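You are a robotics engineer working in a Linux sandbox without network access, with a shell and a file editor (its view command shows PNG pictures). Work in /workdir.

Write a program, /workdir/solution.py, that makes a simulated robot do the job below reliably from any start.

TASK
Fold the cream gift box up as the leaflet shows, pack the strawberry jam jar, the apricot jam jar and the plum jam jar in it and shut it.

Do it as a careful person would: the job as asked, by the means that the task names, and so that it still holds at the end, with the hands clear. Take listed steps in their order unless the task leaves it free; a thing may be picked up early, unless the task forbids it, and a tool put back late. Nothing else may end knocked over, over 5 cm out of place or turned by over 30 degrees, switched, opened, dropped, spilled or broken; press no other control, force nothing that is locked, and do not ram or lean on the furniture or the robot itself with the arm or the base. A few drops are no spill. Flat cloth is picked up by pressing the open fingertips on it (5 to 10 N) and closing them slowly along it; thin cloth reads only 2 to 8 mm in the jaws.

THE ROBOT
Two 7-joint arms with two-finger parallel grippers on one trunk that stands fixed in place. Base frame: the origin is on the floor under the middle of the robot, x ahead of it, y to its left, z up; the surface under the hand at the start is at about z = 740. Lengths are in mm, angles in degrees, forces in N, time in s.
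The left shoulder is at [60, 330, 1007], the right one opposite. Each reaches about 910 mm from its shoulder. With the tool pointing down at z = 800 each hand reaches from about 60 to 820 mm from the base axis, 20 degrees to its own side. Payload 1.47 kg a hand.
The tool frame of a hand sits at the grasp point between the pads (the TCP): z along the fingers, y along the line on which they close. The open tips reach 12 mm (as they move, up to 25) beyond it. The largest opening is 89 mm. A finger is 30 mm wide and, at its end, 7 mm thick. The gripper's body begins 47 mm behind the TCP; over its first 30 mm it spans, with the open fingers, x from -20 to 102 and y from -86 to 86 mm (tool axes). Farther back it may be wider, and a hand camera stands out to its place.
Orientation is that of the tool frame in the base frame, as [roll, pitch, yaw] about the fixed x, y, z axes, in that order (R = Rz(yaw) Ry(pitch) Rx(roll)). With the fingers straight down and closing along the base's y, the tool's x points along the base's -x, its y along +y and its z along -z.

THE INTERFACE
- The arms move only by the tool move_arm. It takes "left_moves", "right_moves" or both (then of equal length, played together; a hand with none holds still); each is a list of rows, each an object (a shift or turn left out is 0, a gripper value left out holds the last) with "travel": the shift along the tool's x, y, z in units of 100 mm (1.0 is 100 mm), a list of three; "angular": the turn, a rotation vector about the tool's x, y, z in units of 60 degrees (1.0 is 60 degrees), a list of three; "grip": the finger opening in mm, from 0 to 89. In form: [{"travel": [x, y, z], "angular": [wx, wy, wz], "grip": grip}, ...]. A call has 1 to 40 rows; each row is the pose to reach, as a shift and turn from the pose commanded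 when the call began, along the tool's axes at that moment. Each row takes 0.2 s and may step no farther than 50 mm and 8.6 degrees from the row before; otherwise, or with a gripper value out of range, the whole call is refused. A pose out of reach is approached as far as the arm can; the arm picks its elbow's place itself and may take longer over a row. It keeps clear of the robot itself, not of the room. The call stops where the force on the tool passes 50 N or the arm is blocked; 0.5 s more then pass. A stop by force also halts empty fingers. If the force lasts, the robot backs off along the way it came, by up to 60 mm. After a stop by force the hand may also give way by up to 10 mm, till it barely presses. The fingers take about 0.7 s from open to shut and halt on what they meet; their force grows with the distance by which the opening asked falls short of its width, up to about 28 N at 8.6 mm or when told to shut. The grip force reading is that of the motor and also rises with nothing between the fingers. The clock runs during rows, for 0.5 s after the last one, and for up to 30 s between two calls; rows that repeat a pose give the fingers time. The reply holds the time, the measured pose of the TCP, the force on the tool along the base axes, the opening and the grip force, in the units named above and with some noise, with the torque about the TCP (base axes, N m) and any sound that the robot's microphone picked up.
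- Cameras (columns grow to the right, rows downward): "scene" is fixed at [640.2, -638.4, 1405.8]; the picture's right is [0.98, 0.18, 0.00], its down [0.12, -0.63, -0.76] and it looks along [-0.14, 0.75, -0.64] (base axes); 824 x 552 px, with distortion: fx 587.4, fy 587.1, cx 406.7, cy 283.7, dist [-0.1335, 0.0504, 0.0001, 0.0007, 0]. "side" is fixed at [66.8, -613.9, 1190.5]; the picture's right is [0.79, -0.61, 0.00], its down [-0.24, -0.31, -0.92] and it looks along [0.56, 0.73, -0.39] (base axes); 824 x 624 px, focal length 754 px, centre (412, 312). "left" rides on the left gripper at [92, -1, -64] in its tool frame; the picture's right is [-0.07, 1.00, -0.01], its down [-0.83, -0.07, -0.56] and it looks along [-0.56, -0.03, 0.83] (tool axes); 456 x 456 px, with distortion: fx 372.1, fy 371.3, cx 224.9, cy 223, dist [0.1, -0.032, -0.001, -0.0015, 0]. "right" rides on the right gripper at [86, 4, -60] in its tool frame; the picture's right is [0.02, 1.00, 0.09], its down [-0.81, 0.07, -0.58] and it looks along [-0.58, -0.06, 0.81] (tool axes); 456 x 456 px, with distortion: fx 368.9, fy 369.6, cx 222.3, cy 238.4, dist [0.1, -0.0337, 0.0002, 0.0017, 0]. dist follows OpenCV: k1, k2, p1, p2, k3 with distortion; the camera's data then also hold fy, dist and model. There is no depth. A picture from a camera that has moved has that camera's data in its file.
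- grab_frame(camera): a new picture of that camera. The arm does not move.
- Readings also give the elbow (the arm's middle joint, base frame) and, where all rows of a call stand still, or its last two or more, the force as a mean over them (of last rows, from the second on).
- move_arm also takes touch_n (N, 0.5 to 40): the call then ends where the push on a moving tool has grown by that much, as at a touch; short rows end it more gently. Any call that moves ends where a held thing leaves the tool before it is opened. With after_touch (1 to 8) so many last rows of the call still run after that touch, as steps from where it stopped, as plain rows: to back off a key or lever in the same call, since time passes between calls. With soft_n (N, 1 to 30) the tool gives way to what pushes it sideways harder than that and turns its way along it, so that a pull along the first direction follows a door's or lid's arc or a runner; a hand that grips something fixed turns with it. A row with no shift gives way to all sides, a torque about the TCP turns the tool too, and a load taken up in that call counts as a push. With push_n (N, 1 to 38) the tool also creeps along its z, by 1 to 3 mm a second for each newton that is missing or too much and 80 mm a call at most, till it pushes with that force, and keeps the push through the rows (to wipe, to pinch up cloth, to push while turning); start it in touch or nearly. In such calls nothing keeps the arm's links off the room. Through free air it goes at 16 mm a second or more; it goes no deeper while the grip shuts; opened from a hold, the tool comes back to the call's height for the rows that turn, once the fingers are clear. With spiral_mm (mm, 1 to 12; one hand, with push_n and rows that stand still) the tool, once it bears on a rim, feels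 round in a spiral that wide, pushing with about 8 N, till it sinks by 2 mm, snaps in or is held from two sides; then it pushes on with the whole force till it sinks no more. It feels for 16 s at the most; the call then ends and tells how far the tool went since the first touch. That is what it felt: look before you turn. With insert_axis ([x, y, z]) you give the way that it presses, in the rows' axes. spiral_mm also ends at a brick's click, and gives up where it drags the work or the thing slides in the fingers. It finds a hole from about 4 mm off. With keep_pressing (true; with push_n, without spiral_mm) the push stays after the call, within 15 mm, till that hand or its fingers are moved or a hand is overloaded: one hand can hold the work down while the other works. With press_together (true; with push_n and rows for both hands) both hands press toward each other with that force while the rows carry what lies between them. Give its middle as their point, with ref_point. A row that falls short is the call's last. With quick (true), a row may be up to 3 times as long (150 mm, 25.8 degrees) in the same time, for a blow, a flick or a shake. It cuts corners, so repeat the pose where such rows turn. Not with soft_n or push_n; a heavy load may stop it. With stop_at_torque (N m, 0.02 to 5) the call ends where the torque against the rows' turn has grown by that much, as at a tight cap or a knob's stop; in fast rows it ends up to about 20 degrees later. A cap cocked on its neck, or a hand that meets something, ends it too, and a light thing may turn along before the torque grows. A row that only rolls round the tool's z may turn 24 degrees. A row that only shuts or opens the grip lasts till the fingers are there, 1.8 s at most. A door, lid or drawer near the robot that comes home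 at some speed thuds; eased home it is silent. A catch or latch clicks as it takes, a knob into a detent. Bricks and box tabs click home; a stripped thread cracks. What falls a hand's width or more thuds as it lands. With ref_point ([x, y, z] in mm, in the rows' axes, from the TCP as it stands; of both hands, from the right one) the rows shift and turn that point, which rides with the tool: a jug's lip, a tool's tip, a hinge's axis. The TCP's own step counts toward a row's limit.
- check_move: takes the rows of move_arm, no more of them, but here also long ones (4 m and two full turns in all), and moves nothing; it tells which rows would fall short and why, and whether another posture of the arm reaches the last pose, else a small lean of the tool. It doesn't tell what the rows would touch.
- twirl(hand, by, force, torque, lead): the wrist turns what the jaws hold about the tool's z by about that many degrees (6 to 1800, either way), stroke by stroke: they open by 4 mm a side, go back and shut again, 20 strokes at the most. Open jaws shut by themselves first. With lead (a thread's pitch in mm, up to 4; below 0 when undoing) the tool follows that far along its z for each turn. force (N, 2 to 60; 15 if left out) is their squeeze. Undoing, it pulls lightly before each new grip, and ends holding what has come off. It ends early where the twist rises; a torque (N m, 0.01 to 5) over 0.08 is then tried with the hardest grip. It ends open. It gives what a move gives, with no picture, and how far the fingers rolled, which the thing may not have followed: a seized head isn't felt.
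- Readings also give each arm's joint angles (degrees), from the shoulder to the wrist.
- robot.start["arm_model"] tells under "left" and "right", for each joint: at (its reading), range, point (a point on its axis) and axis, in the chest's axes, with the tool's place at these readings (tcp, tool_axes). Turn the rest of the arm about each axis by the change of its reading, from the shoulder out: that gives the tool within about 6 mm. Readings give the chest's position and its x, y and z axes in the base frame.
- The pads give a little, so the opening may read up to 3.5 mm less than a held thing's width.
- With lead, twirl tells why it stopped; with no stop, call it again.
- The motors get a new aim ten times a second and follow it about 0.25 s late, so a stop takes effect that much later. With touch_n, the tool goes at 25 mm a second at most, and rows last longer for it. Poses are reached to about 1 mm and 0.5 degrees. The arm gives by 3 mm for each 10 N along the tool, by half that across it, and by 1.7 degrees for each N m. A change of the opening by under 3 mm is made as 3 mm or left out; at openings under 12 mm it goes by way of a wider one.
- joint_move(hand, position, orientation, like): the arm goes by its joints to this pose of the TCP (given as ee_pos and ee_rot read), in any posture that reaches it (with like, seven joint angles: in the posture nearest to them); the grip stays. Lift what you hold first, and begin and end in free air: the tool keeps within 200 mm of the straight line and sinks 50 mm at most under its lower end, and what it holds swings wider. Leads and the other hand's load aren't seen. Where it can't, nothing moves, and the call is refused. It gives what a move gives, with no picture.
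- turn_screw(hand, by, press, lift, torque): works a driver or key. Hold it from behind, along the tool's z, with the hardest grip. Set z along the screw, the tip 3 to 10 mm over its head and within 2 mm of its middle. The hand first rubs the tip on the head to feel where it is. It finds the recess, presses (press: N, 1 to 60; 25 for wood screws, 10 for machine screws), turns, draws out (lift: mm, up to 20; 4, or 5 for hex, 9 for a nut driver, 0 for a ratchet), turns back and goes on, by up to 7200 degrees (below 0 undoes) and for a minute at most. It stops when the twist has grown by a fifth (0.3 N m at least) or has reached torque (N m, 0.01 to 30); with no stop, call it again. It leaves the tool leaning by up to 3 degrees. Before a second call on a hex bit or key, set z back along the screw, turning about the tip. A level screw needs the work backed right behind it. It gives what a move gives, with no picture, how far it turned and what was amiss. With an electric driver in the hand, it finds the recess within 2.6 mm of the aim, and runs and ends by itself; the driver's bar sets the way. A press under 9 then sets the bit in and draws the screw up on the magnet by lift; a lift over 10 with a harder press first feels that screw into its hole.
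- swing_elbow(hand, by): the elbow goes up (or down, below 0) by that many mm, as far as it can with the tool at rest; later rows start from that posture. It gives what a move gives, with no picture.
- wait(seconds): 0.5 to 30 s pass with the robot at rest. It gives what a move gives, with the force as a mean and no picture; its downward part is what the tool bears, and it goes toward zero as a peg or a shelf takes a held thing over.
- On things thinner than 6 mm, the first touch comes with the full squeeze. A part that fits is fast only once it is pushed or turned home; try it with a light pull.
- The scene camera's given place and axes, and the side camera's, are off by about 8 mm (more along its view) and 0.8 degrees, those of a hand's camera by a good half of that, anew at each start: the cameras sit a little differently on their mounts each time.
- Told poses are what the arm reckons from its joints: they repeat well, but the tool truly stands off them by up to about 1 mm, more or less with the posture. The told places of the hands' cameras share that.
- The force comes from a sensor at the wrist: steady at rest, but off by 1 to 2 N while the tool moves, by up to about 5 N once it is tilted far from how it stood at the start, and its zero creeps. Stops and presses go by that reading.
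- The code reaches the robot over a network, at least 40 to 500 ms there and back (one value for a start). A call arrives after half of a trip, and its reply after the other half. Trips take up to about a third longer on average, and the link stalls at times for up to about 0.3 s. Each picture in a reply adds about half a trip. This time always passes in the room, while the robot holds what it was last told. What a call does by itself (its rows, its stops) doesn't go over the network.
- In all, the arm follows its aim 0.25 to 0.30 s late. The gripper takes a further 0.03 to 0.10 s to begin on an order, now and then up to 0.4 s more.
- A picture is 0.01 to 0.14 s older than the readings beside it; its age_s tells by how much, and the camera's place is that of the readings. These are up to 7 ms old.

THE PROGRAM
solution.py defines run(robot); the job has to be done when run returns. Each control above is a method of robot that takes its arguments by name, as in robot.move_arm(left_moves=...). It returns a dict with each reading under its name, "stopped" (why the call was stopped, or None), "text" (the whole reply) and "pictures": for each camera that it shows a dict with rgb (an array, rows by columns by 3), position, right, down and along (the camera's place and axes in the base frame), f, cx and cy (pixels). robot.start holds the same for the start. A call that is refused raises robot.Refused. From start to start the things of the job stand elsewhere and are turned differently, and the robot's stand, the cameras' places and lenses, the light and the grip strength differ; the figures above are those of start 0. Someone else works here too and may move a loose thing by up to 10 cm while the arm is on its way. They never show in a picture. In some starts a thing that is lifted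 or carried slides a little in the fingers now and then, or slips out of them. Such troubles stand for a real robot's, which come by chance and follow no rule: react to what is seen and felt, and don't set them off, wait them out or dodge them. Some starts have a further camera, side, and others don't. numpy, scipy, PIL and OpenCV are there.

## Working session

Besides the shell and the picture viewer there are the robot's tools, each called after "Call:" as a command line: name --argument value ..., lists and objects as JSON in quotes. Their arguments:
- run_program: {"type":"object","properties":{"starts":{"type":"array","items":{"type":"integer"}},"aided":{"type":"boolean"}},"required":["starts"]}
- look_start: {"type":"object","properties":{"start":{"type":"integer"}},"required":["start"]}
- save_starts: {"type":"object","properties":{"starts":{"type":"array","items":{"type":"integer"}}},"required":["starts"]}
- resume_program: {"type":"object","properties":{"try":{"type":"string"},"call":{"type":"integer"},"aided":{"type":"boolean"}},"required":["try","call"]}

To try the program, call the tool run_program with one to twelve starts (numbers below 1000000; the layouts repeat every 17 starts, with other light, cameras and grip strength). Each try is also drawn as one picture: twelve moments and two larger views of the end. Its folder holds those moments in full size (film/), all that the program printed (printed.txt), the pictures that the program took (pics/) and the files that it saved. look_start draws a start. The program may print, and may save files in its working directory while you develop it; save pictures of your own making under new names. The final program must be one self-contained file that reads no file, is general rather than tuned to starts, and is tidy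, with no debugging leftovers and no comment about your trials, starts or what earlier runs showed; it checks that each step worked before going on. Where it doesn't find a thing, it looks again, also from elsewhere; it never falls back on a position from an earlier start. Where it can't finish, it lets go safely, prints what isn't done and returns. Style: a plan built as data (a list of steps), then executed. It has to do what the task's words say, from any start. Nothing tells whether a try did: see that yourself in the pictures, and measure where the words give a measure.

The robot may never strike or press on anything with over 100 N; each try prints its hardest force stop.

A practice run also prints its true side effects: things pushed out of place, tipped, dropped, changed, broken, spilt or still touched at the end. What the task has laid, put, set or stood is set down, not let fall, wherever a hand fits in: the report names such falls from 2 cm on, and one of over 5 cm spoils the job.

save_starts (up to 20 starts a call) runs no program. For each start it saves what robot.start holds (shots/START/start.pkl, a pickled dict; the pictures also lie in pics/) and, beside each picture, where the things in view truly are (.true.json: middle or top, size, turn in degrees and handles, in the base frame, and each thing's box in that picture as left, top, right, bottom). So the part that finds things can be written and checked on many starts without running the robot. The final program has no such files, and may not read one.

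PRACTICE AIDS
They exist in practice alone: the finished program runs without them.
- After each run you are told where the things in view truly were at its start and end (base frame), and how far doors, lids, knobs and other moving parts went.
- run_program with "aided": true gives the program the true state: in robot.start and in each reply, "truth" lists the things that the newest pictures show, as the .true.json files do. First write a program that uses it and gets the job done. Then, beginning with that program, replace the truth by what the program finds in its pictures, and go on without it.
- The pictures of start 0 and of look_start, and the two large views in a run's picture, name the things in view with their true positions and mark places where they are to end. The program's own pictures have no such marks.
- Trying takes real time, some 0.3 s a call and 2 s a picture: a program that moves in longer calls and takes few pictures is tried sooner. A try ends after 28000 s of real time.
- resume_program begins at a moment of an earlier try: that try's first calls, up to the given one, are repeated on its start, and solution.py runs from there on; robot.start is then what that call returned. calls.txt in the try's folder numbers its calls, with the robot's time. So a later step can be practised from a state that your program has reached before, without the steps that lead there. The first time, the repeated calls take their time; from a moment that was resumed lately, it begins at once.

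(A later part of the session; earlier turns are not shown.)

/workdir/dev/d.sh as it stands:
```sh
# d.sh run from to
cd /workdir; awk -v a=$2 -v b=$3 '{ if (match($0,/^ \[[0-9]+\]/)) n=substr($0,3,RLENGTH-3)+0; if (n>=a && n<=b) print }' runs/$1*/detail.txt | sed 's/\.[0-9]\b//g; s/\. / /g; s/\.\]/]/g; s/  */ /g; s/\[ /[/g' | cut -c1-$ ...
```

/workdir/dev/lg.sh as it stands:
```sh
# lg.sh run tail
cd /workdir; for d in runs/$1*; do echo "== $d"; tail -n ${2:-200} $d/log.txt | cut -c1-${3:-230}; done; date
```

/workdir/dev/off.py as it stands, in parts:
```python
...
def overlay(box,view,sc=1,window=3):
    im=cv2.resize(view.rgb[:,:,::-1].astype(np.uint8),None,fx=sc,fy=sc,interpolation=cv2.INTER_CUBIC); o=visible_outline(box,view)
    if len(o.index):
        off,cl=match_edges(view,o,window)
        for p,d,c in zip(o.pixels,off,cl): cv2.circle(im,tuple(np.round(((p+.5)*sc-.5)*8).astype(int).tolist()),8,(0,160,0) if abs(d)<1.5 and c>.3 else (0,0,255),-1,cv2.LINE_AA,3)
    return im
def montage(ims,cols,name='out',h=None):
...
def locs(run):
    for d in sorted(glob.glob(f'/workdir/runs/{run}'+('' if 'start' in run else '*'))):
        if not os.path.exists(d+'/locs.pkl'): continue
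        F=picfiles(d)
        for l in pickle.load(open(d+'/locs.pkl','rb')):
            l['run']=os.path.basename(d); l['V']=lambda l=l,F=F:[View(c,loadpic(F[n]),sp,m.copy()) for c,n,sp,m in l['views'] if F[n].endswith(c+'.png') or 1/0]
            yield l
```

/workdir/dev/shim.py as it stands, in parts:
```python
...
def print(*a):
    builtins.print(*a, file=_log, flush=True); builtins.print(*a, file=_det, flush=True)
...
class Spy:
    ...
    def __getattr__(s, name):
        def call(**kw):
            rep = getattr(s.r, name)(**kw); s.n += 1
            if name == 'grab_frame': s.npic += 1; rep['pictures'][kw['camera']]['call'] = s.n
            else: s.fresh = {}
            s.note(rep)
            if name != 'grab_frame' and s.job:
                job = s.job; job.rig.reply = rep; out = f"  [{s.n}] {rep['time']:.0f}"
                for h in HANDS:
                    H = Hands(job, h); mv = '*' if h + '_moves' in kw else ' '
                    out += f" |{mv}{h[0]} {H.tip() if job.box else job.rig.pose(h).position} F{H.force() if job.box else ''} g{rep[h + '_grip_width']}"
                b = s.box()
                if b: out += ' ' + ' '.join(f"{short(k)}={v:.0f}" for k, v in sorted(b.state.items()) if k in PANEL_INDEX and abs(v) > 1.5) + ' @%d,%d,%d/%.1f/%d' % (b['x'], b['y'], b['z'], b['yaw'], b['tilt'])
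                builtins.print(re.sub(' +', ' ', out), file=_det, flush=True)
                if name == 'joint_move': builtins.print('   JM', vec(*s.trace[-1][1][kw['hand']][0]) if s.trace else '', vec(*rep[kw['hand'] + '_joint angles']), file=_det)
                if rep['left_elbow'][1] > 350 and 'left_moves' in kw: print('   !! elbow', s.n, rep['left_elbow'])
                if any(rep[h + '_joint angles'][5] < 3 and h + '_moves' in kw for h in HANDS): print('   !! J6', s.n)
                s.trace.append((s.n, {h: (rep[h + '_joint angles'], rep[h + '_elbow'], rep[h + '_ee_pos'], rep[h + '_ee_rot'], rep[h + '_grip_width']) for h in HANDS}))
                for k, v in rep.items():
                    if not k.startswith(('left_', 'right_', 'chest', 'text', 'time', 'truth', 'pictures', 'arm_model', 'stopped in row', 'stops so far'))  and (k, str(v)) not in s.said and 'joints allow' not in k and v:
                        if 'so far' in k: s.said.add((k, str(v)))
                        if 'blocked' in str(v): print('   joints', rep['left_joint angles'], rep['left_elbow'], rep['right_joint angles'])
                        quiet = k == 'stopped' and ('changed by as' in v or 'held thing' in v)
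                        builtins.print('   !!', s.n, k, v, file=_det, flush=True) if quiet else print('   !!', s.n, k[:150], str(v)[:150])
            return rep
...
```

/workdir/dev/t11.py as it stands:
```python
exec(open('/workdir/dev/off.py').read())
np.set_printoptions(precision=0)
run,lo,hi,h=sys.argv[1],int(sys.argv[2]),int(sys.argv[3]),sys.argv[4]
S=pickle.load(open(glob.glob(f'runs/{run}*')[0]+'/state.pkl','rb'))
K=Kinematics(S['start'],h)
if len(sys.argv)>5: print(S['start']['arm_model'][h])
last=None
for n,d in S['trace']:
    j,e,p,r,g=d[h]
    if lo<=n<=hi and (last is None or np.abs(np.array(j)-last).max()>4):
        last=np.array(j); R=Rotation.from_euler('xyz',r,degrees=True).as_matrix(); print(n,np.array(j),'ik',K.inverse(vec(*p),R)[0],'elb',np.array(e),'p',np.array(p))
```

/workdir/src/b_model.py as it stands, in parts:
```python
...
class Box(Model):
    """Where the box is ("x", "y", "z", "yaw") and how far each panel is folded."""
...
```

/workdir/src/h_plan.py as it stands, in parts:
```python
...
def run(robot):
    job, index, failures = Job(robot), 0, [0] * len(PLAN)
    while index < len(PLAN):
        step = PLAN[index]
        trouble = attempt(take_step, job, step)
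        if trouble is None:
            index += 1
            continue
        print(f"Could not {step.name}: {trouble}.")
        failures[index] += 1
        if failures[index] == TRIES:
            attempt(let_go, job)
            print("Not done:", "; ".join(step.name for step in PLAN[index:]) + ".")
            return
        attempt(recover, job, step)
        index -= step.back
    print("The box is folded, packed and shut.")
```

Call:
run_program --starts '[2,4,5,7,13,14]' --aided true

```text
start 2: the program ran to its end; ended at 741 s after 533 calls; force stops 0; side effects: none; picture: runs/062_start2/film.png
truly, at the start (base frame, mm): cream gift box middle [570.0, -127.0, 740.0], turned -76.0 degrees; strawberry jam jar middle [673.0, 277.0, 759.0], turned 6.0 degrees; cream gift box inside top [574.0, -126.0, 741.0], turned -76.0 degrees; apricot jam jar middle [625.0, 189.0, 759.0], turned -159.0 degrees; plum jam jar middle [490.0, 185.0, 759.0], turned 67.0 degrees; cream gift box front wall middle [487.0, -147.0, 740.0], turned to 0.0 degrees (shut 90.0, open 0.0); cream gift box left front ear middle [461.0, -35.0, 740.0], turned to -0.0 degrees (shut 90.0, open 0.0); cream gift box right front ear middle [515.0, -258.0, 740.0], turned to -0.0 degrees (shut 90.0, open 0.0); cream gift box left inner wall middle [526.0, 55.0, 740.0], turned to 0.0 degrees (shut 90.0, open 0.0); cream gift box left outer wall middle [541.0, -8.0, 740.0], turned to -0.0 degrees (shut 90.0, open 0.0); cream gift box left wall top middle [533.0, 24.0, 740.0], turned to 0.0 degrees (shut 90.0, open 0.0); cream gift box right outer wall middle [599.0, -246.0, 740.0], turned to -0.0 degrees (shut 90.0, open 0.0); cream gift box back wall middle [653.0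, -106.0, 740.0], turned to -0.0 degrees (shut 90.0, open 0.0); cream gift box right wall top middle [606.0, -277.0, 740.0], turned to 0.0 degrees (shut 90.0, open 0.0); cream gift box left back ear middle [624.0, 5.0, 740.0], turned to 0.0 degrees (shut 90.0, open 0.0); cream gift box right inner wall middle [614.0, -308.0, 740.0], turned to 0.0 degrees (shut 90.0, open 0.0)
truly, at the end (base frame, mm): cream gift box middle [499.0, -73.0, 740.0], turned -93.0 degrees; cream gift box right wall top middle [494.0, -164.0, 798.0], turned to 90.9 degrees (shut 90.0, open 0.0); cream gift box right front ear middle [462.0, -162.0, 768.0], turned to 89.5 degrees (shut 90.0, open 0.0); cream gift box right lid wing middle [495.0, -154.0, 775.0], turned to 94.3 degrees (shut 90.0, open 0.0); cream gift box right outer wall middle [494.0, -167.0, 769.0], turned to 89.5 degrees (shut 90.0, open 0.0); cream gift box right inner wall middle [494.0, -160.0, 769.0], turned to 88.4 degrees (shut 90.0, open 0.0); cream gift box left wall top middle [504.0, 17.0, 798.0], turned to 87.6 degrees (shut 90.0, open 0.0); cream gift box lid middle [500.0, -73.0, 797.0], turned to 90.4 degrees (shut 90.0, open 0.0); cream gift box tuck flap middle [445.0, -71.0, 770.0], turned to 89.2 degrees (shut 90.0, open 0.0); cream gift box front wall middle [442.0, -70.0, 769.0], turned to 89.4 degrees (shut 90.0, open 0.0); cream gift box left outer wall middle [504.0, 20.0, 769.0], turned to 89.5 degrees (shut 90.0, open 0.0); cream gift box left lid wing middle [504.0, 8.0, 775.0], turned to 92.1 degrees (shut 90.0, open 0.0); cream gift box left inner wall middle [504.0, 13.0, 770.0], turned to 91.6 degrees (shut 90.0, open 0.0); cream gift box back wall middle [555.0, -77.0, 769.0], turned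 to 91.0 degrees (shut 90.0, open 0.0); mixer handle middle [453.0, -468.0, 757.0], turned 8.0 degrees; thrust ring middle [551.0, -423.0, 743.0], turned -82.0 degrees
truly, parts that move: cream gift box front wall turns from 90 (shut) to 0 (open) degrees: 0 at the start, 0 to 162.1 on the way, 89.4 at the end; cream gift box left front ear turns from 90 (shut) to 0 (open) degrees: -0 at the start, -76 to 160.1 on the way, 89.5 at the end; cream gift box right front ear turns from 90 (shut) to 0 (open) degrees: -0 at the start, -76 to 158.7 on the way, 89.5 at the end; cream gift box left inner wall turns from 90 (shut) to 0 (open) degrees: 0 at the start, -0.3 to 110.2 on the way, 91.6 at the end; cream gift box left outer wall turns from 90 (shut) to 0 (open) degrees: -0 at the start, -0.2 to 90.5 on the way, 89.5 at the end; cream gift box left wall top turns from 90 (shut) to 0 (open) degrees: 0 at the start, -0.3 to 89.6 on the way, 87.6 at the end; cream gift box right outer wall turns from 90 (shut) to 0 (open) degrees: -0 at the start, -0 to 90.4 on the way, 89.5 at the end; cream gift box back wall turns from 90 (shut) to 0 (open) degrees: -0 at the start, -0 to 163.2 on the way, 91 at the end

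start 4: the program ran to its end; ended at 758 s after 515 calls; force stops 0; side effects: none; picture: runs/062_start4/film.png
truly, at the start (base frame, mm): cream gift box middle [448.0, -57.0, 741.0], turned -70.0 degrees; strawberry jam jar middle [594.0, 364.0, 760.0], turned 137.0 degrees; cream gift box inside top [451.0, -56.0, 742.0], turned -70.0 degrees; apricot jam jar middle [309.0, 169.0, 760.0], turned -164.0 degrees; plum jam jar middle [558.0, 188.0, 760.0], turned -108.0 degrees; cream gift box right outer wall middle [489.0, -172.0, 741.0], turned to -0.0 degrees (shut 90.0, open 0.0); cream gift box right front ear middle [408.0, -194.0, 741.0], turned to -0.0 degrees (shut 90.0, open 0.0); cream gift box front wall middle [367.0, -86.0, 741.0], turned to 0.0 degrees (shut 90.0, open 0.0); cream gift box right wall top middle [501.0, -203.0, 741.0], turned to 0.0 degrees (shut 90.0, open 0.0); cream gift box right back ear middle [566.0, -136.0, 741.0], turned to 0.0 degrees (shut 90.0, open 0.0); cream gift box back wall middle [528.0, -28.0, 741.0], turned to -0.0 degrees (shut 90.0, open 0.0); cream gift box right inner wall middle [511.0, -233.0, 741.0], turned to 0.0 degrees (shut 90.0, open 0.0); cream gift box left outer wall middle [406.0, 58.0, 741.0], turned to -0.0 degrees (shut 90.0, open 0.0); cream gift box left front ear middle [329.0, 22.0, 741.0], turned to -0.0 degrees (shut 90.0, open 0.0); cream gift box right lid wing middle [643.0, -96.0, 741.0], turned to 0.0 degrees (shut 90.0, open 0.0); cream gift box lid middle [607.0, 1.0, 741.0], turned to -0.0 degrees (shut 90.0, open 0.0)
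truly, at the end (base frame, mm): cream gift box middle [451.0, 6.0, 741.0], turned -87.0 degrees; cream gift box right wall top middle [455.0, -84.0, 799.0], turned to 92.7 degrees (shut 90.0, open 0.0); cream gift box right front ear middle [423.0, -85.0, 769.0], turned to 89.5 degrees (shut 90.0, open 0.0); cream gift box right lid wing middle [454.0, -76.0, 777.0], turned to 89.4 degrees (shut 90.0, open 0.0); cream gift box right outer wall middle [455.0, -87.0, 770.0], turned to 89.5 degrees (shut 90.0, open 0.0); cream gift box right inner wall middle [455.0, -80.0, 770.0], turned to 86.6 degrees (shut 90.0, open 0.0); cream gift box left wall top middle [447.0, 96.0, 799.0], turned to 88.5 degrees (shut 90.0, open 0.0); cream gift box lid middle [452.0, 6.0, 799.0], turned to 89.2 degrees (shut 90.0, open 0.0); cream gift box tuck flap middle [397.0, 4.0, 773.0], turned to 90.4 degrees (shut 90.0, open 0.0); cream gift box front wall middle [394.0, 4.0, 770.0], turned to 89.4 degrees (shut 90.0, open 0.0); cream gift box left outer wall middle [447.0, 100.0, 770.0], turned to 89.5 degrees (shut 90.0, open 0.0); cream gift box left lid wing middle [447.0, 89.0, 777.0], turned to 88.9 degrees (shut 90.0, open 0.0); cream gift box left inner wall middle [447.0, 93.0, 771.0], turned to 90.8 degrees (shut 90.0, open 0.0); cream gift box back wall middle [507.0, 9.0, 770.0], turned to 91.0 degrees (shut 90.0, open 0.0); thrust ring middle [419.0, -380.0, 744.0], turned -131.0 degrees; mixer handle middle [300.0, -461.0, 757.0], turned -57.0 degrees
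truly, parts that move: cream gift box right outer wall turns from 90 (shut) to 0 (open) degrees: -0 at the start, -0 to 90.4 on the way, 89.5 at the end; cream gift box right front ear turns from 90 (shut) to 0 (open) degrees: -0 at the start, -77.2 to 158.1 on the way, 89.5 at the end; cream gift box front wall turns from 90 (shut) to 0 (open) degrees: 0 at the start, 0 to 162.4 on the way, 89.4 at the end; cream gift box right wall top turns from 90 (shut) to 0 (open) degrees: 0 at the start, 0 to 99.1 on the way, 92.7 at the end; cream gift box right back ear turns from 90 (shut) to 0 (open) degrees: 0 at the start, -78.8 to 156.2 on the way, 89.5 at the end; cream gift box back wall turns from 90 (shut) to 0 (open) degrees: -0 at the start, -0 to 163.1 on the way, 91 at the end; cream gift box right inner wall turns from 90 (shut) to 0 (open) degrees: 0 at the start, 0 to 109.5 on the way, 86.6 at the end; cream gift box left outer wall turns from 90 (shut) to 0 (open) degrees: -0 at the start, -0 to 90.5 on the way, 89.5 at the end

start 5: the program ran to its end; ended at 277 s after 177 calls; force stops 0; side effects: none; picture: runs/062_start5/film.png
truly, at the start (base frame, mm): cream gift box middle [412.0, 33.0, 745.0], turned -90.0 degrees; strawberry jam jar middle [427.0, 409.0, 763.0], turned -43.0 degrees; cream gift box inside top [416.0, 33.0, 746.0], turned -90.0 degrees; apricot jam jar middle [534.0, 313.0, 763.0], turned -121.0 degrees; plum jam jar middle [614.0, 370.0, 763.0], turned 37.0 degrees; cream gift box right outer wall middle [412.0, -90.0, 745.0], turned to -0.0 degrees (shut 90.0, open 0.0); cream gift box right front ear middle [327.0, -82.0, 745.0], turned to -0.0 degrees (shut 90.0, open 0.0); cream gift box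 front wall middle [327.0, 33.0, 745.0], turned to 0.0 degrees (shut 90.0, open 0.0); cream gift box right wall top middle [411.0, -122.0, 745.0], turned to 0.0 degrees (shut 90.0, open 0.0); cream gift box right back ear middle [496.0, -83.0, 745.0], turned to 0.0 degrees (shut 90.0, open 0.0); cream gift box back wall middle [498.0, 32.0, 745.0], turned to -0.0 degrees (shut 90.0, open 0.0); cream gift box right inner wall middle [411.0, -154.0, 745.0], turned to 0.0 degrees (shut 90.0, open 0.0); cream gift box left outer wall middle [413.0, 155.0, 745.0], turned to -0.0 degrees (shut 90.0, open 0.0); cream gift box left front ear middle [329.0, 148.0, 745.0], turned to -0.0 degrees (shut 90.0, open 0.0); cream gift box right lid wing middle [582.0, -71.0, 745.0], turned to 0.0 degrees (shut 90.0, open 0.0); cream gift box lid middle [582.0, 32.0, 745.0], turned to -0.0 degrees (shut 90.0, open 0.0)
truly, at the end (base frame, mm): cream gift box middle [418.0, 90.0, 745.0], turned -92.0 degrees; strawberry jam jar middle [647.0, 293.0, 763.0], turned -113.0 degrees; cream gift box inside top [422.0, 90.0, 746.0], turned -92.0 degrees; apricot jam jar middle [514.0, 422.0, 763.0], turned -108.0 degrees; plum jam jar middle [614.0, 370.0, 763.0], turned 37.0 degrees; cream gift box left inner wall middle [425.0, 276.0, 745.0], turned to 0.1 degrees (shut 90.0, open 0.0); cream gift box left wall top middle [424.0, 245.0, 745.0], turned to -0.1 degrees (shut 90.0, open 0.0); cream gift box left outer wall middle [423.0, 212.0, 745.0], turned to 0.0 degrees (shut 90.0, open 0.0); cream gift box left front ear middle [342.0, 207.0, 759.0], turned to 0.1 degrees (shut 90.0, open 0.0); cream gift box left back ear middle [504.0, 202.0, 757.0], turned to 0.0 degrees (shut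 90.0, open 0.0); cream gift box left lid wing middle [581.0, 188.0, 794.0], turned to 0.0 degrees (shut 90.0, open 0.0); cream gift box right front ear middle [339.0, -20.0, 767.0], turned to 24.0 degrees (shut 90.0, open 0.0); cream gift box right wall top middle [413.0, -65.0, 745.0], turned to 0.1 degrees (shut 90.0, open 0.0); cream gift box right inner wall middle [412.0, -97.0, 745.0], turned to -0.0 degrees (shut 90.0, open 0.0); cream gift box right outer wall middle [414.0, -33.0, 745.0], turned to 0.0 degrees (shut 90.0, open 0.0); cream gift box right back ear middle [491.0, -25.0, 766.0], turned to 25.4 degrees (shut 90.0, open 0.0)
truly, parts that move: cream gift box right outer wall turns from 90 (shut) to 0 (open) degrees: -0 at the start, -0 to -0 on the way, 0 at the end; cream gift box right front ear turns from 90 (shut) to 0 (open) degrees: -0 at the start, -0 to 44.7 on the way, 24 at the end; cream gift box front wall turns from 90 (shut) to 0 (open) degrees: 0 at the start, 0 to 64.3 on the way, 30.4 at the end; cream gift box right wall top turns from 90 (shut) to 0 (open) degrees: 0 at the start, 0 to 0.1 on the way, 0.1 at the end; cream gift box right back ear turns from 90 (shut) to 0 (open) degrees: 0 at the start, 0 to 44.9 on the way, 25.4 at the end; cream gift box back wall turns from 90 (shut) to 0 (open) degrees: -0 at the start, -0 to 64.4 on the way, 25.9 at the end; cream gift box right inner wall turns from 90 (shut) to 0 (open) degrees: 0 at the start, 0 to 0 on the way, -0 at the end; cream gift box left outer wall turns from 90 (shut) to 0 (open) degrees: -0 at the start, -0 to 0.1 on the way, 0 at the end

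start 7: the program ran to its end; ended at 807 s after 588 calls; force stops 0; side effects: none; picture: runs/062_start7/film.png
truly, at the start (base frame, mm): cream gift box middle [569.0, 92.0, 744.0], turned -162.0 degrees; strawberry jam jar middle [521.0, 297.0, 762.0], turned 81.0 degrees; cream gift box inside top [570.0, 89.0, 746.0], turned -162.0 degrees; apricot jam jar middle [462.0, 267.0, 762.0], turned -169.0 degrees; plum jam jar middle [683.0, 302.0, 762.0], turned -32.0 degrees; cream gift box right back ear middle [486.0, -23.0, 744.0], turned to 0.0 degrees (shut 90.0, open 0.0); cream gift box right outer wall middle [452.0, 54.0, 744.0], turned to -0.0 degrees (shut 90.0, open 0.0); cream gift box right wall top middle [421.0, 44.0, 744.0], turned to 0.0 degrees (shut 90.0, open 0.0); cream gift box right inner wall middle [391.0, 34.0, 744.0], turned to 0.0 degrees (shut 90.0, open 0.0); cream gift box right lid wing middle [523.0, -102.0, 744.0], turned to 0.0 degrees (shut 90.0, open 0.0); cream gift box back wall middle [595.0, 11.0, 744.0], turned to -0.0 degrees (shut 90.0, open 0.0); cream gift box right front ear middle [433.0, 137.0, 744.0], turned to -0.0 degrees (shut 90.0, open 0.0); cream gift box lid middle [621.0, -69.0, 744.0], turned to -0.0 degrees (shut 90.0, open 0.0); cream gift box front wall middle [542.0, 173.0, 744.0], turned to 0.0 degrees (shut 90.0, open 0.0); cream gift box tuck flap middle [646.0, -145.0, 744.0], turned to -0.0 degrees (shut 90.0, open 0.0); cream gift box left back ear middle [704.0, 48.0, 744.0], turned to 0.0 degrees (shut 90.0, open 0.0)
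truly, at the end (base frame, mm): cream gift box middle [463.0, 47.0, 744.0], turned -103.0 degrees; strawberry jam jar middle [612.0, 383.0, 762.0], turned 91.0 degrees; cream gift box inside top [467.0, 46.0, 746.0], turned -103.0 degrees; apricot jam jar middle [441.0, 276.0, 762.0], turned -178.0 degrees; plum jam jar middle [683.0, 302.0, 762.0], turned -32.0 degrees; cream gift box back wall middle [547.0, 28.0, 744.0], turned to -0.0 degrees (shut 90.0, open 0.0); cream gift box front wall middle [380.0, 66.0, 745.0], turned to 0.5 degrees (shut 90.0, open 0.0); cream gift box left outer wall middle [491.0, 166.0, 745.0], turned to 0.0 degrees (shut 90.0, open 0.0); cream gift box left back ear middle [571.0, 140.0, 745.0], turned to 0.0 degrees (shut 90.0, open 0.0); cream gift box right outer wall middle [436.0, -73.0, 745.0], turned to 0.0 degrees (shut 90.0, open 0.0); cream gift box right back ear middle [520.0, -84.0, 745.0], turned to 0.0 degrees (shut 90.0, open 0.0); cream gift box left inner wall middle [505.0, 229.0, 745.0], turned to -0.0 degrees (shut 90.0, open 0.0); cream gift box left front ear middle [407.0, 178.0, 745.0], turned to 0.0 degrees (shut 90.0, open 0.0); cream gift box left wall top middle [498.0, 198.0, 745.0], turned to -0.0 degrees (shut 90.0, open 0.0); cream gift box lid middle [628.0, 9.0, 745.0], turned to 0.0 degrees (shut 90.0, open 0.0); cream gift box right front ear middle [355.0, -46.0, 745.0], turned to 0.0 degrees (shut 90.0, open 0.0)
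truly, parts that move: cream gift box right back ear turns from 90 (shut) to 0 (open) degrees: 0 at the start, 0 to 0 on the way, 0 at the end; cream gift box right outer wall turns from 90 (shut) to 0 (open) degrees: -0 at the start, -0.2 to -0 on the way, 0 at the end; cream gift box right wall top turns from 90 (shut) to 0 (open) degrees: 0 at the start, 0 to 0.2 on the way, 0.2 at the end; cream gift box right inner wall turns from 90 (shut) to 0 (open) degrees: 0 at the start, 0 to 0 on the way, -0 at the end; cream gift box right lid wing turns from 90 (shut) to 0 (open) degrees: 0 at the start, 0 to 0 on the way, 0 at the end; cream gift box back wall turns from 90 (shut) to 0 (open) degrees: -0 at the start, -0.1 to -0 on the way, -0 at the end; cream gift box right front ear turns from 90 (shut) to 0 (open) degrees: -0 at the start, -0 to -0 on the way, 0 at the end; cream gift box lid turns from 90 (shut) to 0 (open) degrees: -0 at the start, -0 to 0.1 on the way, 0 at the end

start 13: the program ran to its end; ended at 175 s after 127 calls; force stops 0; side effects: none; picture: runs/062_start13/film.png
truly, at the start (base frame, mm): cream gift box middle [326.0, -33.0, 750.0], turned -102.0 degrees; strawberry jam jar middle [362.0, 363.0, 768.0], turned -145.0 degrees; cream gift box inside top [330.0, -33.0, 752.0], turned -102.0 degrees; apricot jam jar middle [420.0, 300.0, 768.0], turned 34.0 degrees; plum jam jar middle [537.0, 166.0, 768.0], turned -91.0 degrees; cream gift box lid middle [491.0, -69.0, 750.0], turned to -0.0 degrees (shut 90.0, open 0.0); cream gift box back wall middle [410.0, -51.0, 750.0], turned to -0.0 degrees (shut 90.0, open 0.0); cream gift box right lid wing middle [470.0, -170.0, 750.0], turned to 0.0 degrees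 (shut 90.0, open 0.0); cream gift box right back ear middle [383.0, -163.0, 750.0], turned to 0.0 degrees (shut 90.0, open 0.0); cream gift box tuck flap middle [570.0, -87.0, 750.0], turned to -0.0 degrees (shut 90.0, open 0.0); cream gift box left lid wing middle [515.0, 31.0, 750.0], turned to 0.0 degrees (shut 90.0, open 0.0); cream gift box left back ear middle [433.0, 61.0, 750.0], turned to 0.0 degrees (shut 90.0, open 0.0); cream gift box right outer wall middle [300.0, -152.0, 750.0], turned to -0.0 degrees (shut 90.0, open 0.0); cream gift box right wall top middle [293.0, -184.0, 750.0], turned to 0.0 degrees (shut 90.0, open 0.0); cream gift box left outer wall middle [353.0, 87.0, 750.0], turned to -0.0 degrees (shut 90.0, open 0.0); cream gift box right inner wall middle [286.0, -215.0, 750.0], turned to 0.0 degrees (shut 90.0, open 0.0)
truly, at the end (base frame, mm): cream gift box middle [411.0, 56.0, 750.0], turned -91.0 degrees; strawberry jam jar middle [669.0, 318.0, 768.0], turned 83.0 degrees; cream gift box inside top [415.0, 56.0, 752.0], turned -91.0 degrees; apricot jam jar middle [600.0, 368.0, 768.0], turned -22.0 degrees; plum jam jar middle [629.0, 241.0, 768.0], turned -80.0 degrees; cream gift box left inner wall middle [413.0, 243.0, 750.0], turned to 0.0 degrees (shut 90.0, open 0.0); cream gift box right inner wall middle [408.0, -130.0, 750.0], turned to 0.0 degrees (shut 90.0, open 0.0); cream gift box left wall top middle [413.0, 211.0, 750.0], turned to 0.0 degrees (shut 90.0, open 0.0); cream gift box right wall top middle [409.0, -99.0, 750.0], turned to 0.1 degrees (shut 90.0, open 0.0); cream gift box left outer wall middle [412.0, 179.0, 750.0], turned to 0.0 degrees (shut 90.0, open 0.0); cream gift box right outer wall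 middle [409.0, -66.0, 750.0], turned to -0.0 degrees (shut 90.0, open 0.0); cream gift box left front ear middle [328.0, 172.0, 750.0], turned to 0.0 degrees (shut 90.0, open 0.0); cream gift box right front ear middle [325.0, -57.0, 750.0], turned to 0.0 degrees (shut 90.0, open 0.0); cream gift box left back ear middle [496.0, 170.0, 750.0], turned to 0.0 degrees (shut 90.0, open 0.0); cream gift box right back ear middle [493.0, -60.0, 750.0], turned to 0.0 degrees (shut 90.0, open 0.0); new cartridge middle [456.0, -343.0, 787.0], turned -60.0 degrees
truly, parts that move: cream gift box lid turns from 90 (shut) to 0 (open) degrees: -0 at the start, -0 to -0 on the way, 0 at the end; cream gift box back wall turns from 90 (shut) to 0 (open) degrees: -0 at the start, -0 to -0 on the way, -0 at the end; cream gift box right lid wing turns from 90 (shut) to 0 (open) degrees: 0 at the start, 0 to 0 on the way, 0 at the end; cream gift box right back ear turns from 90 (shut) to 0 (open) degrees: 0 at the start, 0 to 0 on the way, 0 at the end; cream gift box tuck flap turns from 90 (shut) to 0 (open) degrees: -0 at the start, -0 to -0 on the way, -0 at the end; cream gift box left lid wing turns from 90 (shut) to 0 (open) degrees: 0 at the start, 0 to 0 on the way, 0 at the end; cream gift box left back ear turns from 90 (shut) to 0 (open) degrees: 0 at the start, 0 to 0 on the way, 0 at the end; cream gift box right outer wall turns from 90 (shut) to 0 (open) degrees: -0 at the start, -0 to -0 on the way, -0 at the end

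start 14: the program ran to its end; ended at 216 s after 130 calls; force stops 0; side effects: none; picture: runs/062_start14/film.png
truly, at the start (base frame, mm): cream gift box middle [606.0, -123.0, 739.0], turned -99.0 degrees; strawberry jam jar middle [602.0, 316.0, 755.0], turned -27.0 degrees; cream gift box inside top [609.0, -124.0, 740.0], turned -99.0 degrees; apricot jam jar middle [742.0, 116.0, 755.0], turned 26.0 degrees; plum jam jar middle [545.0, 191.0, 755.0], turned 169.0 degrees; cream gift box back wall middle [690.0, -137.0, 739.0], turned to -0.0 degrees (shut 90.0, open 0.0); cream gift box right outer wall middle [586.0, -244.0, 739.0], turned to 0.2 degrees (shut 90.0, open 0.0); cream gift box right back ear middle [670.0, -250.0, 739.0], turned to -0.0 degrees (shut 90.0, open 0.0); cream gift box right wall top middle [580.0, -276.0, 739.0], turned to 0.0 degrees (shut 90.0, open 0.0); cream gift box front wall middle [521.0, -109.0, 739.0], turned to 0.0 degrees (shut 90.0, open 0.0); cream gift box right front ear middle [504.0, -223.0, 739.0], turned to -0.0 degrees (shut 90.0, open 0.0); cream gift box right inner wall middle [575.0, -307.0, 739.0], turned to 0.0 degrees (shut 90.0, open 0.0); cream gift box lid middle [773.0, -150.0, 739.0], turned to 0.0 degrees (shut 90.0, open 0.0); cream gift box right lid wing middle [757.0, -252.0, 739.0], turned to 0.0 degrees (shut 90.0, open 0.0); cream gift box left back ear middle [707.0, -23.0, 739.0], turned to 0.0 degrees (shut 90.0, open 0.0); cream gift box left outer wall middle [625.0, -2.0, 739.0], turned to -0.0 degrees (shut 90.0, open 0.0)
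truly, at the end (base frame, mm): cream gift box middle [606.0, -123.0, 739.0], turned -99.0 degrees; strawberry jam jar middle [602.0, 316.0, 755.0], turned -27.0 degrees; cream gift box inside top [609.0, -124.0, 740.0], turned -99.0 degrees; apricot jam jar middle [742.0, 116.0, 755.0], turned 26.0 degrees; plum jam jar middle [545.0, 191.0, 755.0], turned 169.0 degrees; cream gift box right outer wall middle [586.0, -244.0, 739.0], turned to 0.2 degrees (shut 90.0, open 0.0); cream gift box right front ear middle [504.0, -223.0, 739.0], turned to -0.0 degrees (shut 90.0, open 0.0); cream gift box right wall top middle [580.0, -276.0, 739.0], turned to 0.0 degrees (shut 90.0, open 0.0); cream gift box right inner wall middle [575.0, -307.0, 739.0], turned to 0.0 degrees (shut 90.0, open 0.0); cream gift box right back ear middle [670.0, -250.0, 739.0], turned to -0.0 degrees (shut 90.0, open 0.0); cream gift box front wall middle [521.0, -109.0, 739.0], turned to 0.0 degrees (shut 90.0, open 0.0); new cartridge middle [678.0, -375.0, 776.0], turned -62.0 degrees; cream gift box back wall middle [690.0, -137.0, 739.0], turned to -0.0 degrees (shut 90.0, open 0.0); mixer handle middle [483.0, -421.0, 754.0], turned -6.0 degrees; cream gift box left inner wall middle [636.0, 61.0, 739.0], turned to 0.0 degrees (shut 90.0, open 0.0); thrust ring middle [625.0, -411.0, 742.0], turned -130.0 degrees
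truly, parts that move: cream gift box back wall turns from 90 (shut) to 0 (open) degrees: -0 at the start, -0 to -0 on the way, -0 at the end; cream gift box right outer wall turns from 90 (shut) to 0 (open) degrees: 0.2 at the start, 0.2 to 0.2 on the way, 0.2 at the end; cream gift box right back ear turns from 90 (shut) to 0 (open) degrees: -0 at the start, -0 to -0 on the way, -0 at the end; cream gift box right wall top turns from 90 (shut) to 0 (open) degrees: 0 at the start, 0 to 0 on the way, 0 at the end; cream gift box front wall turns from 90 (shut) to 0 (open) degrees: 0 at the start, 0 to 0 on the way, 0 at the end; cream gift box right front ear turns from 90 (shut) to 0 (open) degrees: -0 at the start, -0 to -0 on the way, -0 at the end; cream gift box right inner wall turns from 90 (shut) to 0 (open) degrees: 0 at the start, 0 to 0 on the way, 0 at the end; cream gift box lid turns from 90 (shut) to 0 (open) degrees: 0 at the start, 0 to 0 on the way, 0 at the end
```

```bash
cd /workdir && cat > dev/sm.py <<'EOF'
"""sm.py run : only the unusual lines of each log"""
import sys,glob,re
for d in sorted(glob.glob(f'/workdir/runs/{sys.argv[1]}'+('' if 'start' in sys.argv[1] else '*')),key=lambda d:int(d.split('start')[1])):
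    print('==',d.split('/')[-1]); step=None; el=0; n=0
    for l in open(d+'/log.txt'):
        l=re.sub(' +',' ',l.rstrip()).replace('out of reach, approached as far as the arm can','OOR').replace('; the commanded pose is now the measured one','').replace('stopped stopped','').replace('(the readings are from after the stop)','').replace('the force on the tool passed its limit at','')
        if re.match(r'\d+ \[',l): step=l; n=0; continue
        if '!! elbow' in l: el=max(el,float(l.split(',')[1])); continue
        if 'heard click' in l or l.startswith('Could not'): continue
        m=re.match(r' (?:loc \d+ ([\d.]+) )?err\[(.*?)\](.*)',l)
        if m:
            e=list(map(float,m[2].split()))
            if max(abs(e[0]),abs(e[1]))<2 and abs(e[3])<.9 and float(m[1] or 1)>.55 and all(abs(int(a)-int(b))<9 for a,b in re.findall(r'=(-?\d+)\((-?\d+)\)',m[3])): continue
        elif re.match(r' loc \d+ ([\d.]+)',l) and float(l.split()[2])>.55 or ' work [' in l: continue
        if step: print(step); step=None
        n+=1
        if n<5 or 'SETB' in l or not l.startswith(' '): print(l[:150])
    print('  elbow',el)
EOF
python3 dev/sm.py 062
```

```text
== 062_start2
18 [265] t=363 roll the left inner wall in
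 loc 518 0.74 err[-0.3 0.5 0.6 0.2] l=9(-1) low=89
23 [313] t=444 bend the right side up
 loc 481 0.76 err[ 0.2 -0.5 0.6 -0.3] l=8(-1) rwt=13(11)
24 [327] t=466 raise the right side
 loc 513 0.63 err[-0.6 -0. 0.6 -0.2] l=9(-1) row=39
25 [336] t=482 roll the right inner wall in
 loc 302 0.45 err[ 0.7 -0.3 0.3 -0.7] l=8(-1) row=90(90)
29 [429] t=602 pack the third jar
 loc 366 0.55 err[-0.2 -0.7 0.6 -0.3] l=6(-1)
 loc 392 0.53 err[ 0. -0.2 0.6 -0.3] l=6(-1)
35 [526] t=734 take the hands away
The box is folded, packed and shut.
END
  elbow 0
== 062_start4
34 [487] t=718 shut the lid
 loc 242 0.58 err[ 0.3 1.9 -0.2 -0.9] l=86(89)
35 [508] t=750 take the hands away
The box is folded, packed and shut.
END
  elbow 376.2
== 062_start5
8 [138] t=202 raise the front wall
 !! J6 141
 !! J6 142
 !! J6 143
 !! J6 144
10 [161] t=240 fold the back wall upright
 !! J6 162
 !! 162 right hand OOR row 11 (row 11: joint 6, 7 at its end (1 is at the shoulder); short by 2.0 mm and 4.0 degrees)
 SETBACK the right hand did not get to its place
 !! J6 163
10 [166] t=254 fold the back wall upright
 !! J6 167
 !! 167 right hand OOR row 12 (row 12: joint 6, 7 at its end (1 is at the shoulder); short by 7.0 mm and 16.0 degrees)
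 SETBACK the right hand did not get to its place
 !! J6 168
10 [171] t=266 fold the back wall upright
 !! J6 172
 !! 172 right hand OOR row 12 (row 12: joint 6, 7 at its end (1 is at the shoulder); short by 7.0 mm and 16.0 degrees)
 SETBACK the right hand did not get to its place
 !! J6 176
Not done: fold the back wall upright; fold the front wall upright; hold the base between the walls; let go of the left side; fold the left front ear i
END
  elbow 428.0
== 062_start7
1 [22] t=22 set aside the jars that are in the way
 !! 33 heard thud
 SETBACK the jar slipped out of the fingers
 !! 37 left hand OOR row 9 (row 9: the arm is stretched; short by 15.0 mm and 7.0 degrees)
2 [54] t=90 slide the blank to the work place
 loc 1567 0.71 err[ 1. 3. 0.5 -0.1]
 loc 1365 0.55 err[-0.8 1.3 0.3 -0.2]
 SETBACK the blank does not follow the hand
 loc 1145 0.78 err[ 2.3 2.2 0.2 -0.3]
2 [238] t=337 slide the blank to the work place
 loc 1145 0.78 err[ 2.3 2.2 0.2 -0.3]
 loc 1381 0.68 err[ 0.9 2.1 0.4 -0.2]
 SETBACK the blank does not follow the hand
 loc 1149 0.77 err[ 1.8 2.5 0.2 -0. ]
2 [422] t=579 slide the blank to the work place
 loc 1149 0.77 err[ 1.8 2.5 0.2 -0. ]
 loc 1378 0.65 err[ 1.8 2.4 0.3 -0.4]
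 SETBACK the blank does not follow the hand
Not done: slide the blank to the work place; measure the blank closely; hold the base down; bend the right back ear up; raise the back wall; bend the 
END
  elbow 0
== 062_start13
3 [100] t=137 measure the blank closely
 joints [32.5, -20.8, -19.3, 131.9, -7.5, 68.0, -29.6] [20.2, 376.1, 1297.8] [20.8, -9.8, 14.8, 123.9, 2.9, 65.4, -88.9]
 !! 101  in row 14 (left hand): the arm was blocked (forearm on something outside)
 SETBACK stopped in row 14 (left hand): the arm was blocked (forearm on something outside)
3 [110] t=151 measure the blank closely
 joints [20.6, -25.3, -6.8, 142.1, -3.2, 63.3, 30.5] [-11.0, 362.9, 1294.0] [43.4, -17.8, -11.9, 135.5, -4.1, 62.2, 50.0]
 !! 113  in row 8 (left hand): the arm was blocked (forearm on something outside)
 SETBACK stopped in row 8 (left hand): the arm was blocked (forearm on something outside)
3 [121] t=164 measure the blank closely
 joints [22.0, -25.5, -8.2, 142.1, -4.3, 63.3, 29.8] [-11.2, 367.1, 1294.0] [41.7, -18.3, -10.4, 135.9, -3.8, 61.9, 48.2]
 !! 123  in row 8 (left hand): the arm was blocked (forearm on something outside)
 !! 123 hardest press of base, trunk or arm so far 65 N
 SETBACK stopped in row 8 (left hand): the arm was blocked (forearm on something outside)
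Not done: measure the blank closely; hold the base down; bend the right back ear up; raise the back wall; bend the right front ear up; raise the front
END
  elbow 376.1
== 062_start14
0 [0] t=0 find the blank and the jars
 SETBACK only 2 jars were found
0 [42] t=50 find the blank and the jars
 SETBACK only 2 jars were found
0 [84] t=121 find the blank and the jars
 SETBACK only 2 jars were found
Not done: find the blank and the jars; set aside the jars that are in the way; slide the blank to the work place; measure the blank closely; hold the 
END
  elbow 0
```

```bash
cd /workdir && python3 dev/t11.py 062_start5 138 150 right | cut -c1-100; python3 dev/t11.py 062_start4 125 175 right | awk '{print}' | cut -c1-52 | sed -n '7,16p'; grep -h JM runs/062_start{4,13}/detail.txt | sed 's/\.[0-9]*//g; s/  */ /g' | head -24; grep -A14 "^2 \[238" runs/062_start7/detail.txt | cut -d'|' -f3 | cut -c1-120; grep work runs/062_start7/log.txt; ls runs/062_start14/pics | head -30 | tr '\n' ' '
```

```text
139 [ 45.  -7.  -5. 159. 122.  25. 110.] ik [ 40.  -7.   0. 159. 122.  26. 111.] elb [  76. -321. 13
140 [ 45.   6.  -4. 154. 134.  30.  99.] ik [ 42.   6.   0. 154. 135.  30.  99.] elb [ 119. -275. 12
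141 [-30.  97.  82.  91. 145. -63.  75.] ik [  17.   31.    0.  123.   61.   72. -174.] elb [ 338. -
142 [-48.  73.  87. 125. 133. -40.  79.] ik [ 22.   4.   0. 147.  71.  48. 164.] elb [ 288. -503. 10
143 [-52.  73.  92. 126. 136. -44.  78.] ik [ 18.  -3.   0. 149.  65.  52. 168.] elb [ 272. -519. 10
144 [-21.  60.  88. 109. 118. -79.  -3.] ik [ 31.  -3.   0. 137.  -0.  46. 124.] elb [ 317. -373. 11
138 [ 20.  -3.   8. 152.   1.  31. 116.] ik [ 28.  -
139 [ 20.   4.   8. 152.  -1.  24. 118.] ik [ 28.   
142 [ 22.  -1.   9. 150.  -0.  32. 121.] ik [ 31.  -
143 [ 20.  -6.   7. 152.   1.  34. 116.] ik [ 27.  -
144 [ 16.  -2.   3. 137.   0.  45. 107.] ik [ 18.  -
150 [ 21.  -7.  -5. 161.  94.  37. 116.] ik [ 16.  -
151 [ 23.   5.  -2. 157. 109.  38. 103.] ik [ 21.   
152 [ 40.  43. -39. 114.  65.  97. 175.] ik [   6.  
153 [ 55.  14. -51. 140.  64.  66. 155.] ik [  5.   
154 [ 55.   6. -54. 141.  56.  66. 160.] ik [  2.   
 JM [ -20 -15 35 114 9 78 -128] [ 19 -12 -0 115 0 77 -120]
 JM [ 12 -14 20 134 2 78 -8 ] [ 33 -13 0 134 -1 78 -3]
 JM [ 16 -3 -11 111 -0 71 165] [ 16 -3 -11 111 -0 71 165]
 JM [ 46 -18 -22 133 -7 63 -111] [ 21 -16 -0 133 -0 63 -118 ]
 JM [ 54 6 -54 140 55 65 160 ] [ 5 3 -4 141 51 62 162]
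 JM [ 42 -16 -17 151 -7 45 -137] [ 28 -16 -2 150 -1 45 -142]
 JM [ 35 -19 -15 149 -6 49 -133] [ 21 -18 -1 149 -0 49 -138 ]
 JM [-14 -4 35 141 4 42 106] [ 8 -3 12 141 1 42 108]
 JM [ 23 -0 10 139 -7 34 -138] [ 23 -0 10 139 -7 34 -138]
 JM [-10 16 22 106 -30 55 -95] [ 8 14 1 106 -23 52 -100]
 JM [ 41 -3 -39 134 53 58 -119] [ 4 -2 -2 134 54 60 -120]
 JM [ 63 0 -60 130 54 61 -121] [ 63 0 -60 131 54 61 -121]
 JM [ 50 22 -53 128 78 77 -141] [ 0 14 0 128 66 62 -137]
 JM [ 10 15 38 102 -4 71 -43 ] [ 42 12 1 102 5 71 -49]
 JM [ 7 -0 17 125 -22 44 -114] [ 7 -0 17 125 -22 44 -114]
 JM [ -0 10 15 108 -23 51 -116 ] [ 10 10 3 108 -20 50 -117]
 JM [ 32 -21 -17 119 -6 81 -29] [ 11 -20 -1 119 -0 80 -35]
 JM [-13 -26 23 142 11 62 111] [ 11 -24 1 143 0 60 121]
 JM [-10 -21 37 136 14 61 128] [ 31 -16 -1 137 -0 59 140]
 JM [ 1 -24 10 142 4 61 117] [ 10 -23 1 143 0 61 121 ]
2 [238] t=337 slide the blank to the work place
 r [202.4 -21. 190.2] F[-0. -0. 0.1] g88.8 @462,44,743/-103.3/0
 r [202.4 -21. 190.2] F[-0.1 -0. 0.1] g88.8 @462,44,743/-103.3/0
 loc 1145 0.78 err[ 2.3 2.2 0.2 -0.3] 
*r [121.9 -0.6 103.6] F[0.4 0.1 0.3] g86.0 @462,44,743/-103.3/0
*r [122.1 -0.3 8.9] F[-0.5 0.3 0.2] g86.0 @462,44,743/-103.3/0
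*r [122.2 -0.5 3.4] F[ 0.3 -0.1 0.5] g86.0 @462,44,743/-103.3/0
   !! 247 stopped stopped in row 7 (right hand): the force on the tool changed by as much as was asked; the commanded po
*r [116.4 -2.1 2.6] F[0.5 0.2 6.5] g86.0 @462,43,742/-103.3/0
*r [118.5 -3.9 49.5] F[-0.3 -0.1 0.1] g84.8 @462,43,743/-103.3/0
   !! 249 stopped stopped in row 3 (right hand): the held thing left the tool; the commanded pose is now the measured on
*r [118.1 -4. 98. ] F[ 0.4 -0.2 -0.4] g84.4 @462,43,743/-103.3/0
*r [ -0.3 39.7 239.8] F[0.1 0.2 0.5] g84.8 @462,43,743/-103.3/0
 r [ 0.1 39.8 239.5] F[-0.1 -0.1 0.4] g84.8 @462,43,743/-103.3/0
 loc 1379 0.66 err[ 1.2 0.1 0.6 -0.3] 
     err[-0.4  0.3  3.9 -0. ]  work [437.5  52.5 746.7 -92. ] jars [683. 301.] [521. 294.] [462. 265.]
2 [54] t=90 slide the blank to the work place
Could not slide the blank to the work place: the blank does not follow the hand.
2 [238] t=337 slide the blank to the work place
Could not slide the blank to the work place: the blank does not follow the hand.
2 [422] t=579 slide the blank to the work place
Could not slide the blank to the work place: the blank does not follow the hand.
Not done: slide the blank to the work place; measure the blank closely; hold the base down; bend the right back ear up; raise the back wall; bend the right front ear up; raise the front wall; hold the left side down; fold the back wall upright; fold the front wall upright; hold the base between the walls; let go of the left side; fold the left front ear in; fold the left back ear in; bend the left side up; raise the left side; roll the left inner wall in; hold the left wall; let go of the base; fold the right front ear in; fold the right back ear in; bend the right side up; raise the right side; roll the right inner wall in; let go of the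 left wall; pack the first jar; pack the second jar; pack the third jar; bend the lid's wings; fold the lid's wings; bend the tuck flap; back the box; shut the lid; take the hands away.
000_left.json 000_left.png 000_right.json 000_right.png 000_scene.json 000_scene.png 000_side.json 000_side.png 002_scene.json 002_scene.png 003_right.json 003_right.png 004_left.json 004_left.png 005_side.json 005_side.png 011_left.json 011_left.png 012_right.json 012_right.png 015_left.json 015_left.png 016_right.json 016_right.png 020_left.json 020_left.png 021_right.json 021_right.png 023_scene.json 023_scene.png 
```

```bash
cd /workdir && sh dev/d.sh 062_start7 54 150 250 | grep '^ \[' | cut -d'|' -f3 | awk '{ if ($4+0<12) print }' | cut -c1-70 | head -22; sh dev/d.sh 062_start7 28 37 250 | cut -c1-60; cd dev; python3 - <<'EOF'
from off import *
L=list(locs('062_start7')); l=L[8]; V=l['V'](); ims=[overlay(Box(l['got']),v)[100:500,150:650] for v in V if v.camera=='scene']+[overlay(Box(l['got']),v)[200:600,200:700] for v in V if v.camera=='side']
R='/workdir/runs/062_start14/pics/'
ims+=[cv2.imread(R+'023_scene.png')[100:500,200:700]]+[cv2.imread(R+f) for f in ('011_left.png','015_left.png','020_left.png')]
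montage(ims,3,h=400)
EOF
```

```text
*r [122 0 8] F[-0 0 0] g86 @569,92,742/-161/0
*r [121 0 -0] F[-0 0 2] g83 @569,92,743/-161/0
*r [228 -24 -1] F[-3 1 8] g85 @468,93,743/-157/0
*r [122 -0 8] F[0 0 0] g86 @466,92,743/-157/0
*r [121 -0 2] F[-0 0 1] g81 @467,93,743/-157/0
*r [123 79 2] F[0 -2 11] g86 @447,77,743/-126/0
*r [121 0 7] F[-0 0 0] g84 @447,76,743/-125/0
*r [121 -0 2] F[-0 0 1 ] g84 @447,76,743/-125/0
*r [122 82 2] F[0 -3 8] g86 @458,48,742/-105/0
*r [122 -0 7] F[-0 0 0] g84 @458,47,743/-105/0
*r [122 -0 3 ] F[0 0 0] g84 @458,47,743/-105/0
*r [115 8 2] F[0 -2 9] g86 @460,45,743/-104/0
*r [121 -0 8 ] F[0 -0 0] g84 @460,45,743/-104/0
*r [121 -0 3 ] F[-0 0 0] g84 @460,45,743/-104/0
*r [115 3 2] F[0 -2 8] g86 @461,44,743/-103/0
*r [121 -0 7] F[0 0 0] g84 @461,44,743/-103/0
*r [121 0 3 ] F[0 -0 1 ] g84 @461,44,743/-103/0
*r [113 0 2] F[0 -1 9] g86 @462,43,743/-103/0
*r [121 -0 7] F[-0 0 0] g84 @462,43,743/-103/0
*r [121 0 2] F[0 0 0] g84 @462,43,742/-103/0
*r [113 -0 2] F[0 -0 8 ] g85 @462,43,742/-103/0
*r [121 -0 7] F[0 -0 0 ] g84 @462,43,743/-103/0
 [29] 47 |*l [-50 -197 52] F[0 0 0] g63 | r [155 256 300] F[
 [30] 49 |*l [-50 -197 25] F[-0 -0 0] g63 | r [155 256 300] 
 [31] 51 |*l [-50 -198 23 ] F[0 -0 0] g45 | r [155 256 300] 
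 [32] 52 |*l [-50 -198 42] F[0 -0 -1] g45 | r [155 256 300] 
 [33] 54 |*l [-18 -227 117 ] F[0 -0 0] g0 | r [155 256 301 ]
 !! 33 stopped stopped in row 5 (left hand): the held thing 
 !! 33 heard thud
 [34] 57 |*l [53 -294 41] F[0 -0 -0] g0 | r [155 256 301 ] F
 SETBACK the jar slipped out of the fingers
Could not set aside the jars that are in the way: the jar sl
 [35] 58 |*l [54 -294 40] F[0 -0 -0] g10 |*r [155 256 301 ] 
 [36] 60 |*l [42 -286 118 ] F[0 -0 0] g10 |*r [155 256 380] 
 [37] 64 |*l [191 -32 187] F[0 0 -0] g88 |*r [170 164 340] F
 !! 37 left hand out of reach, approached as far as the arm 
1 [37] t=64 set aside the jars that are in the way
```

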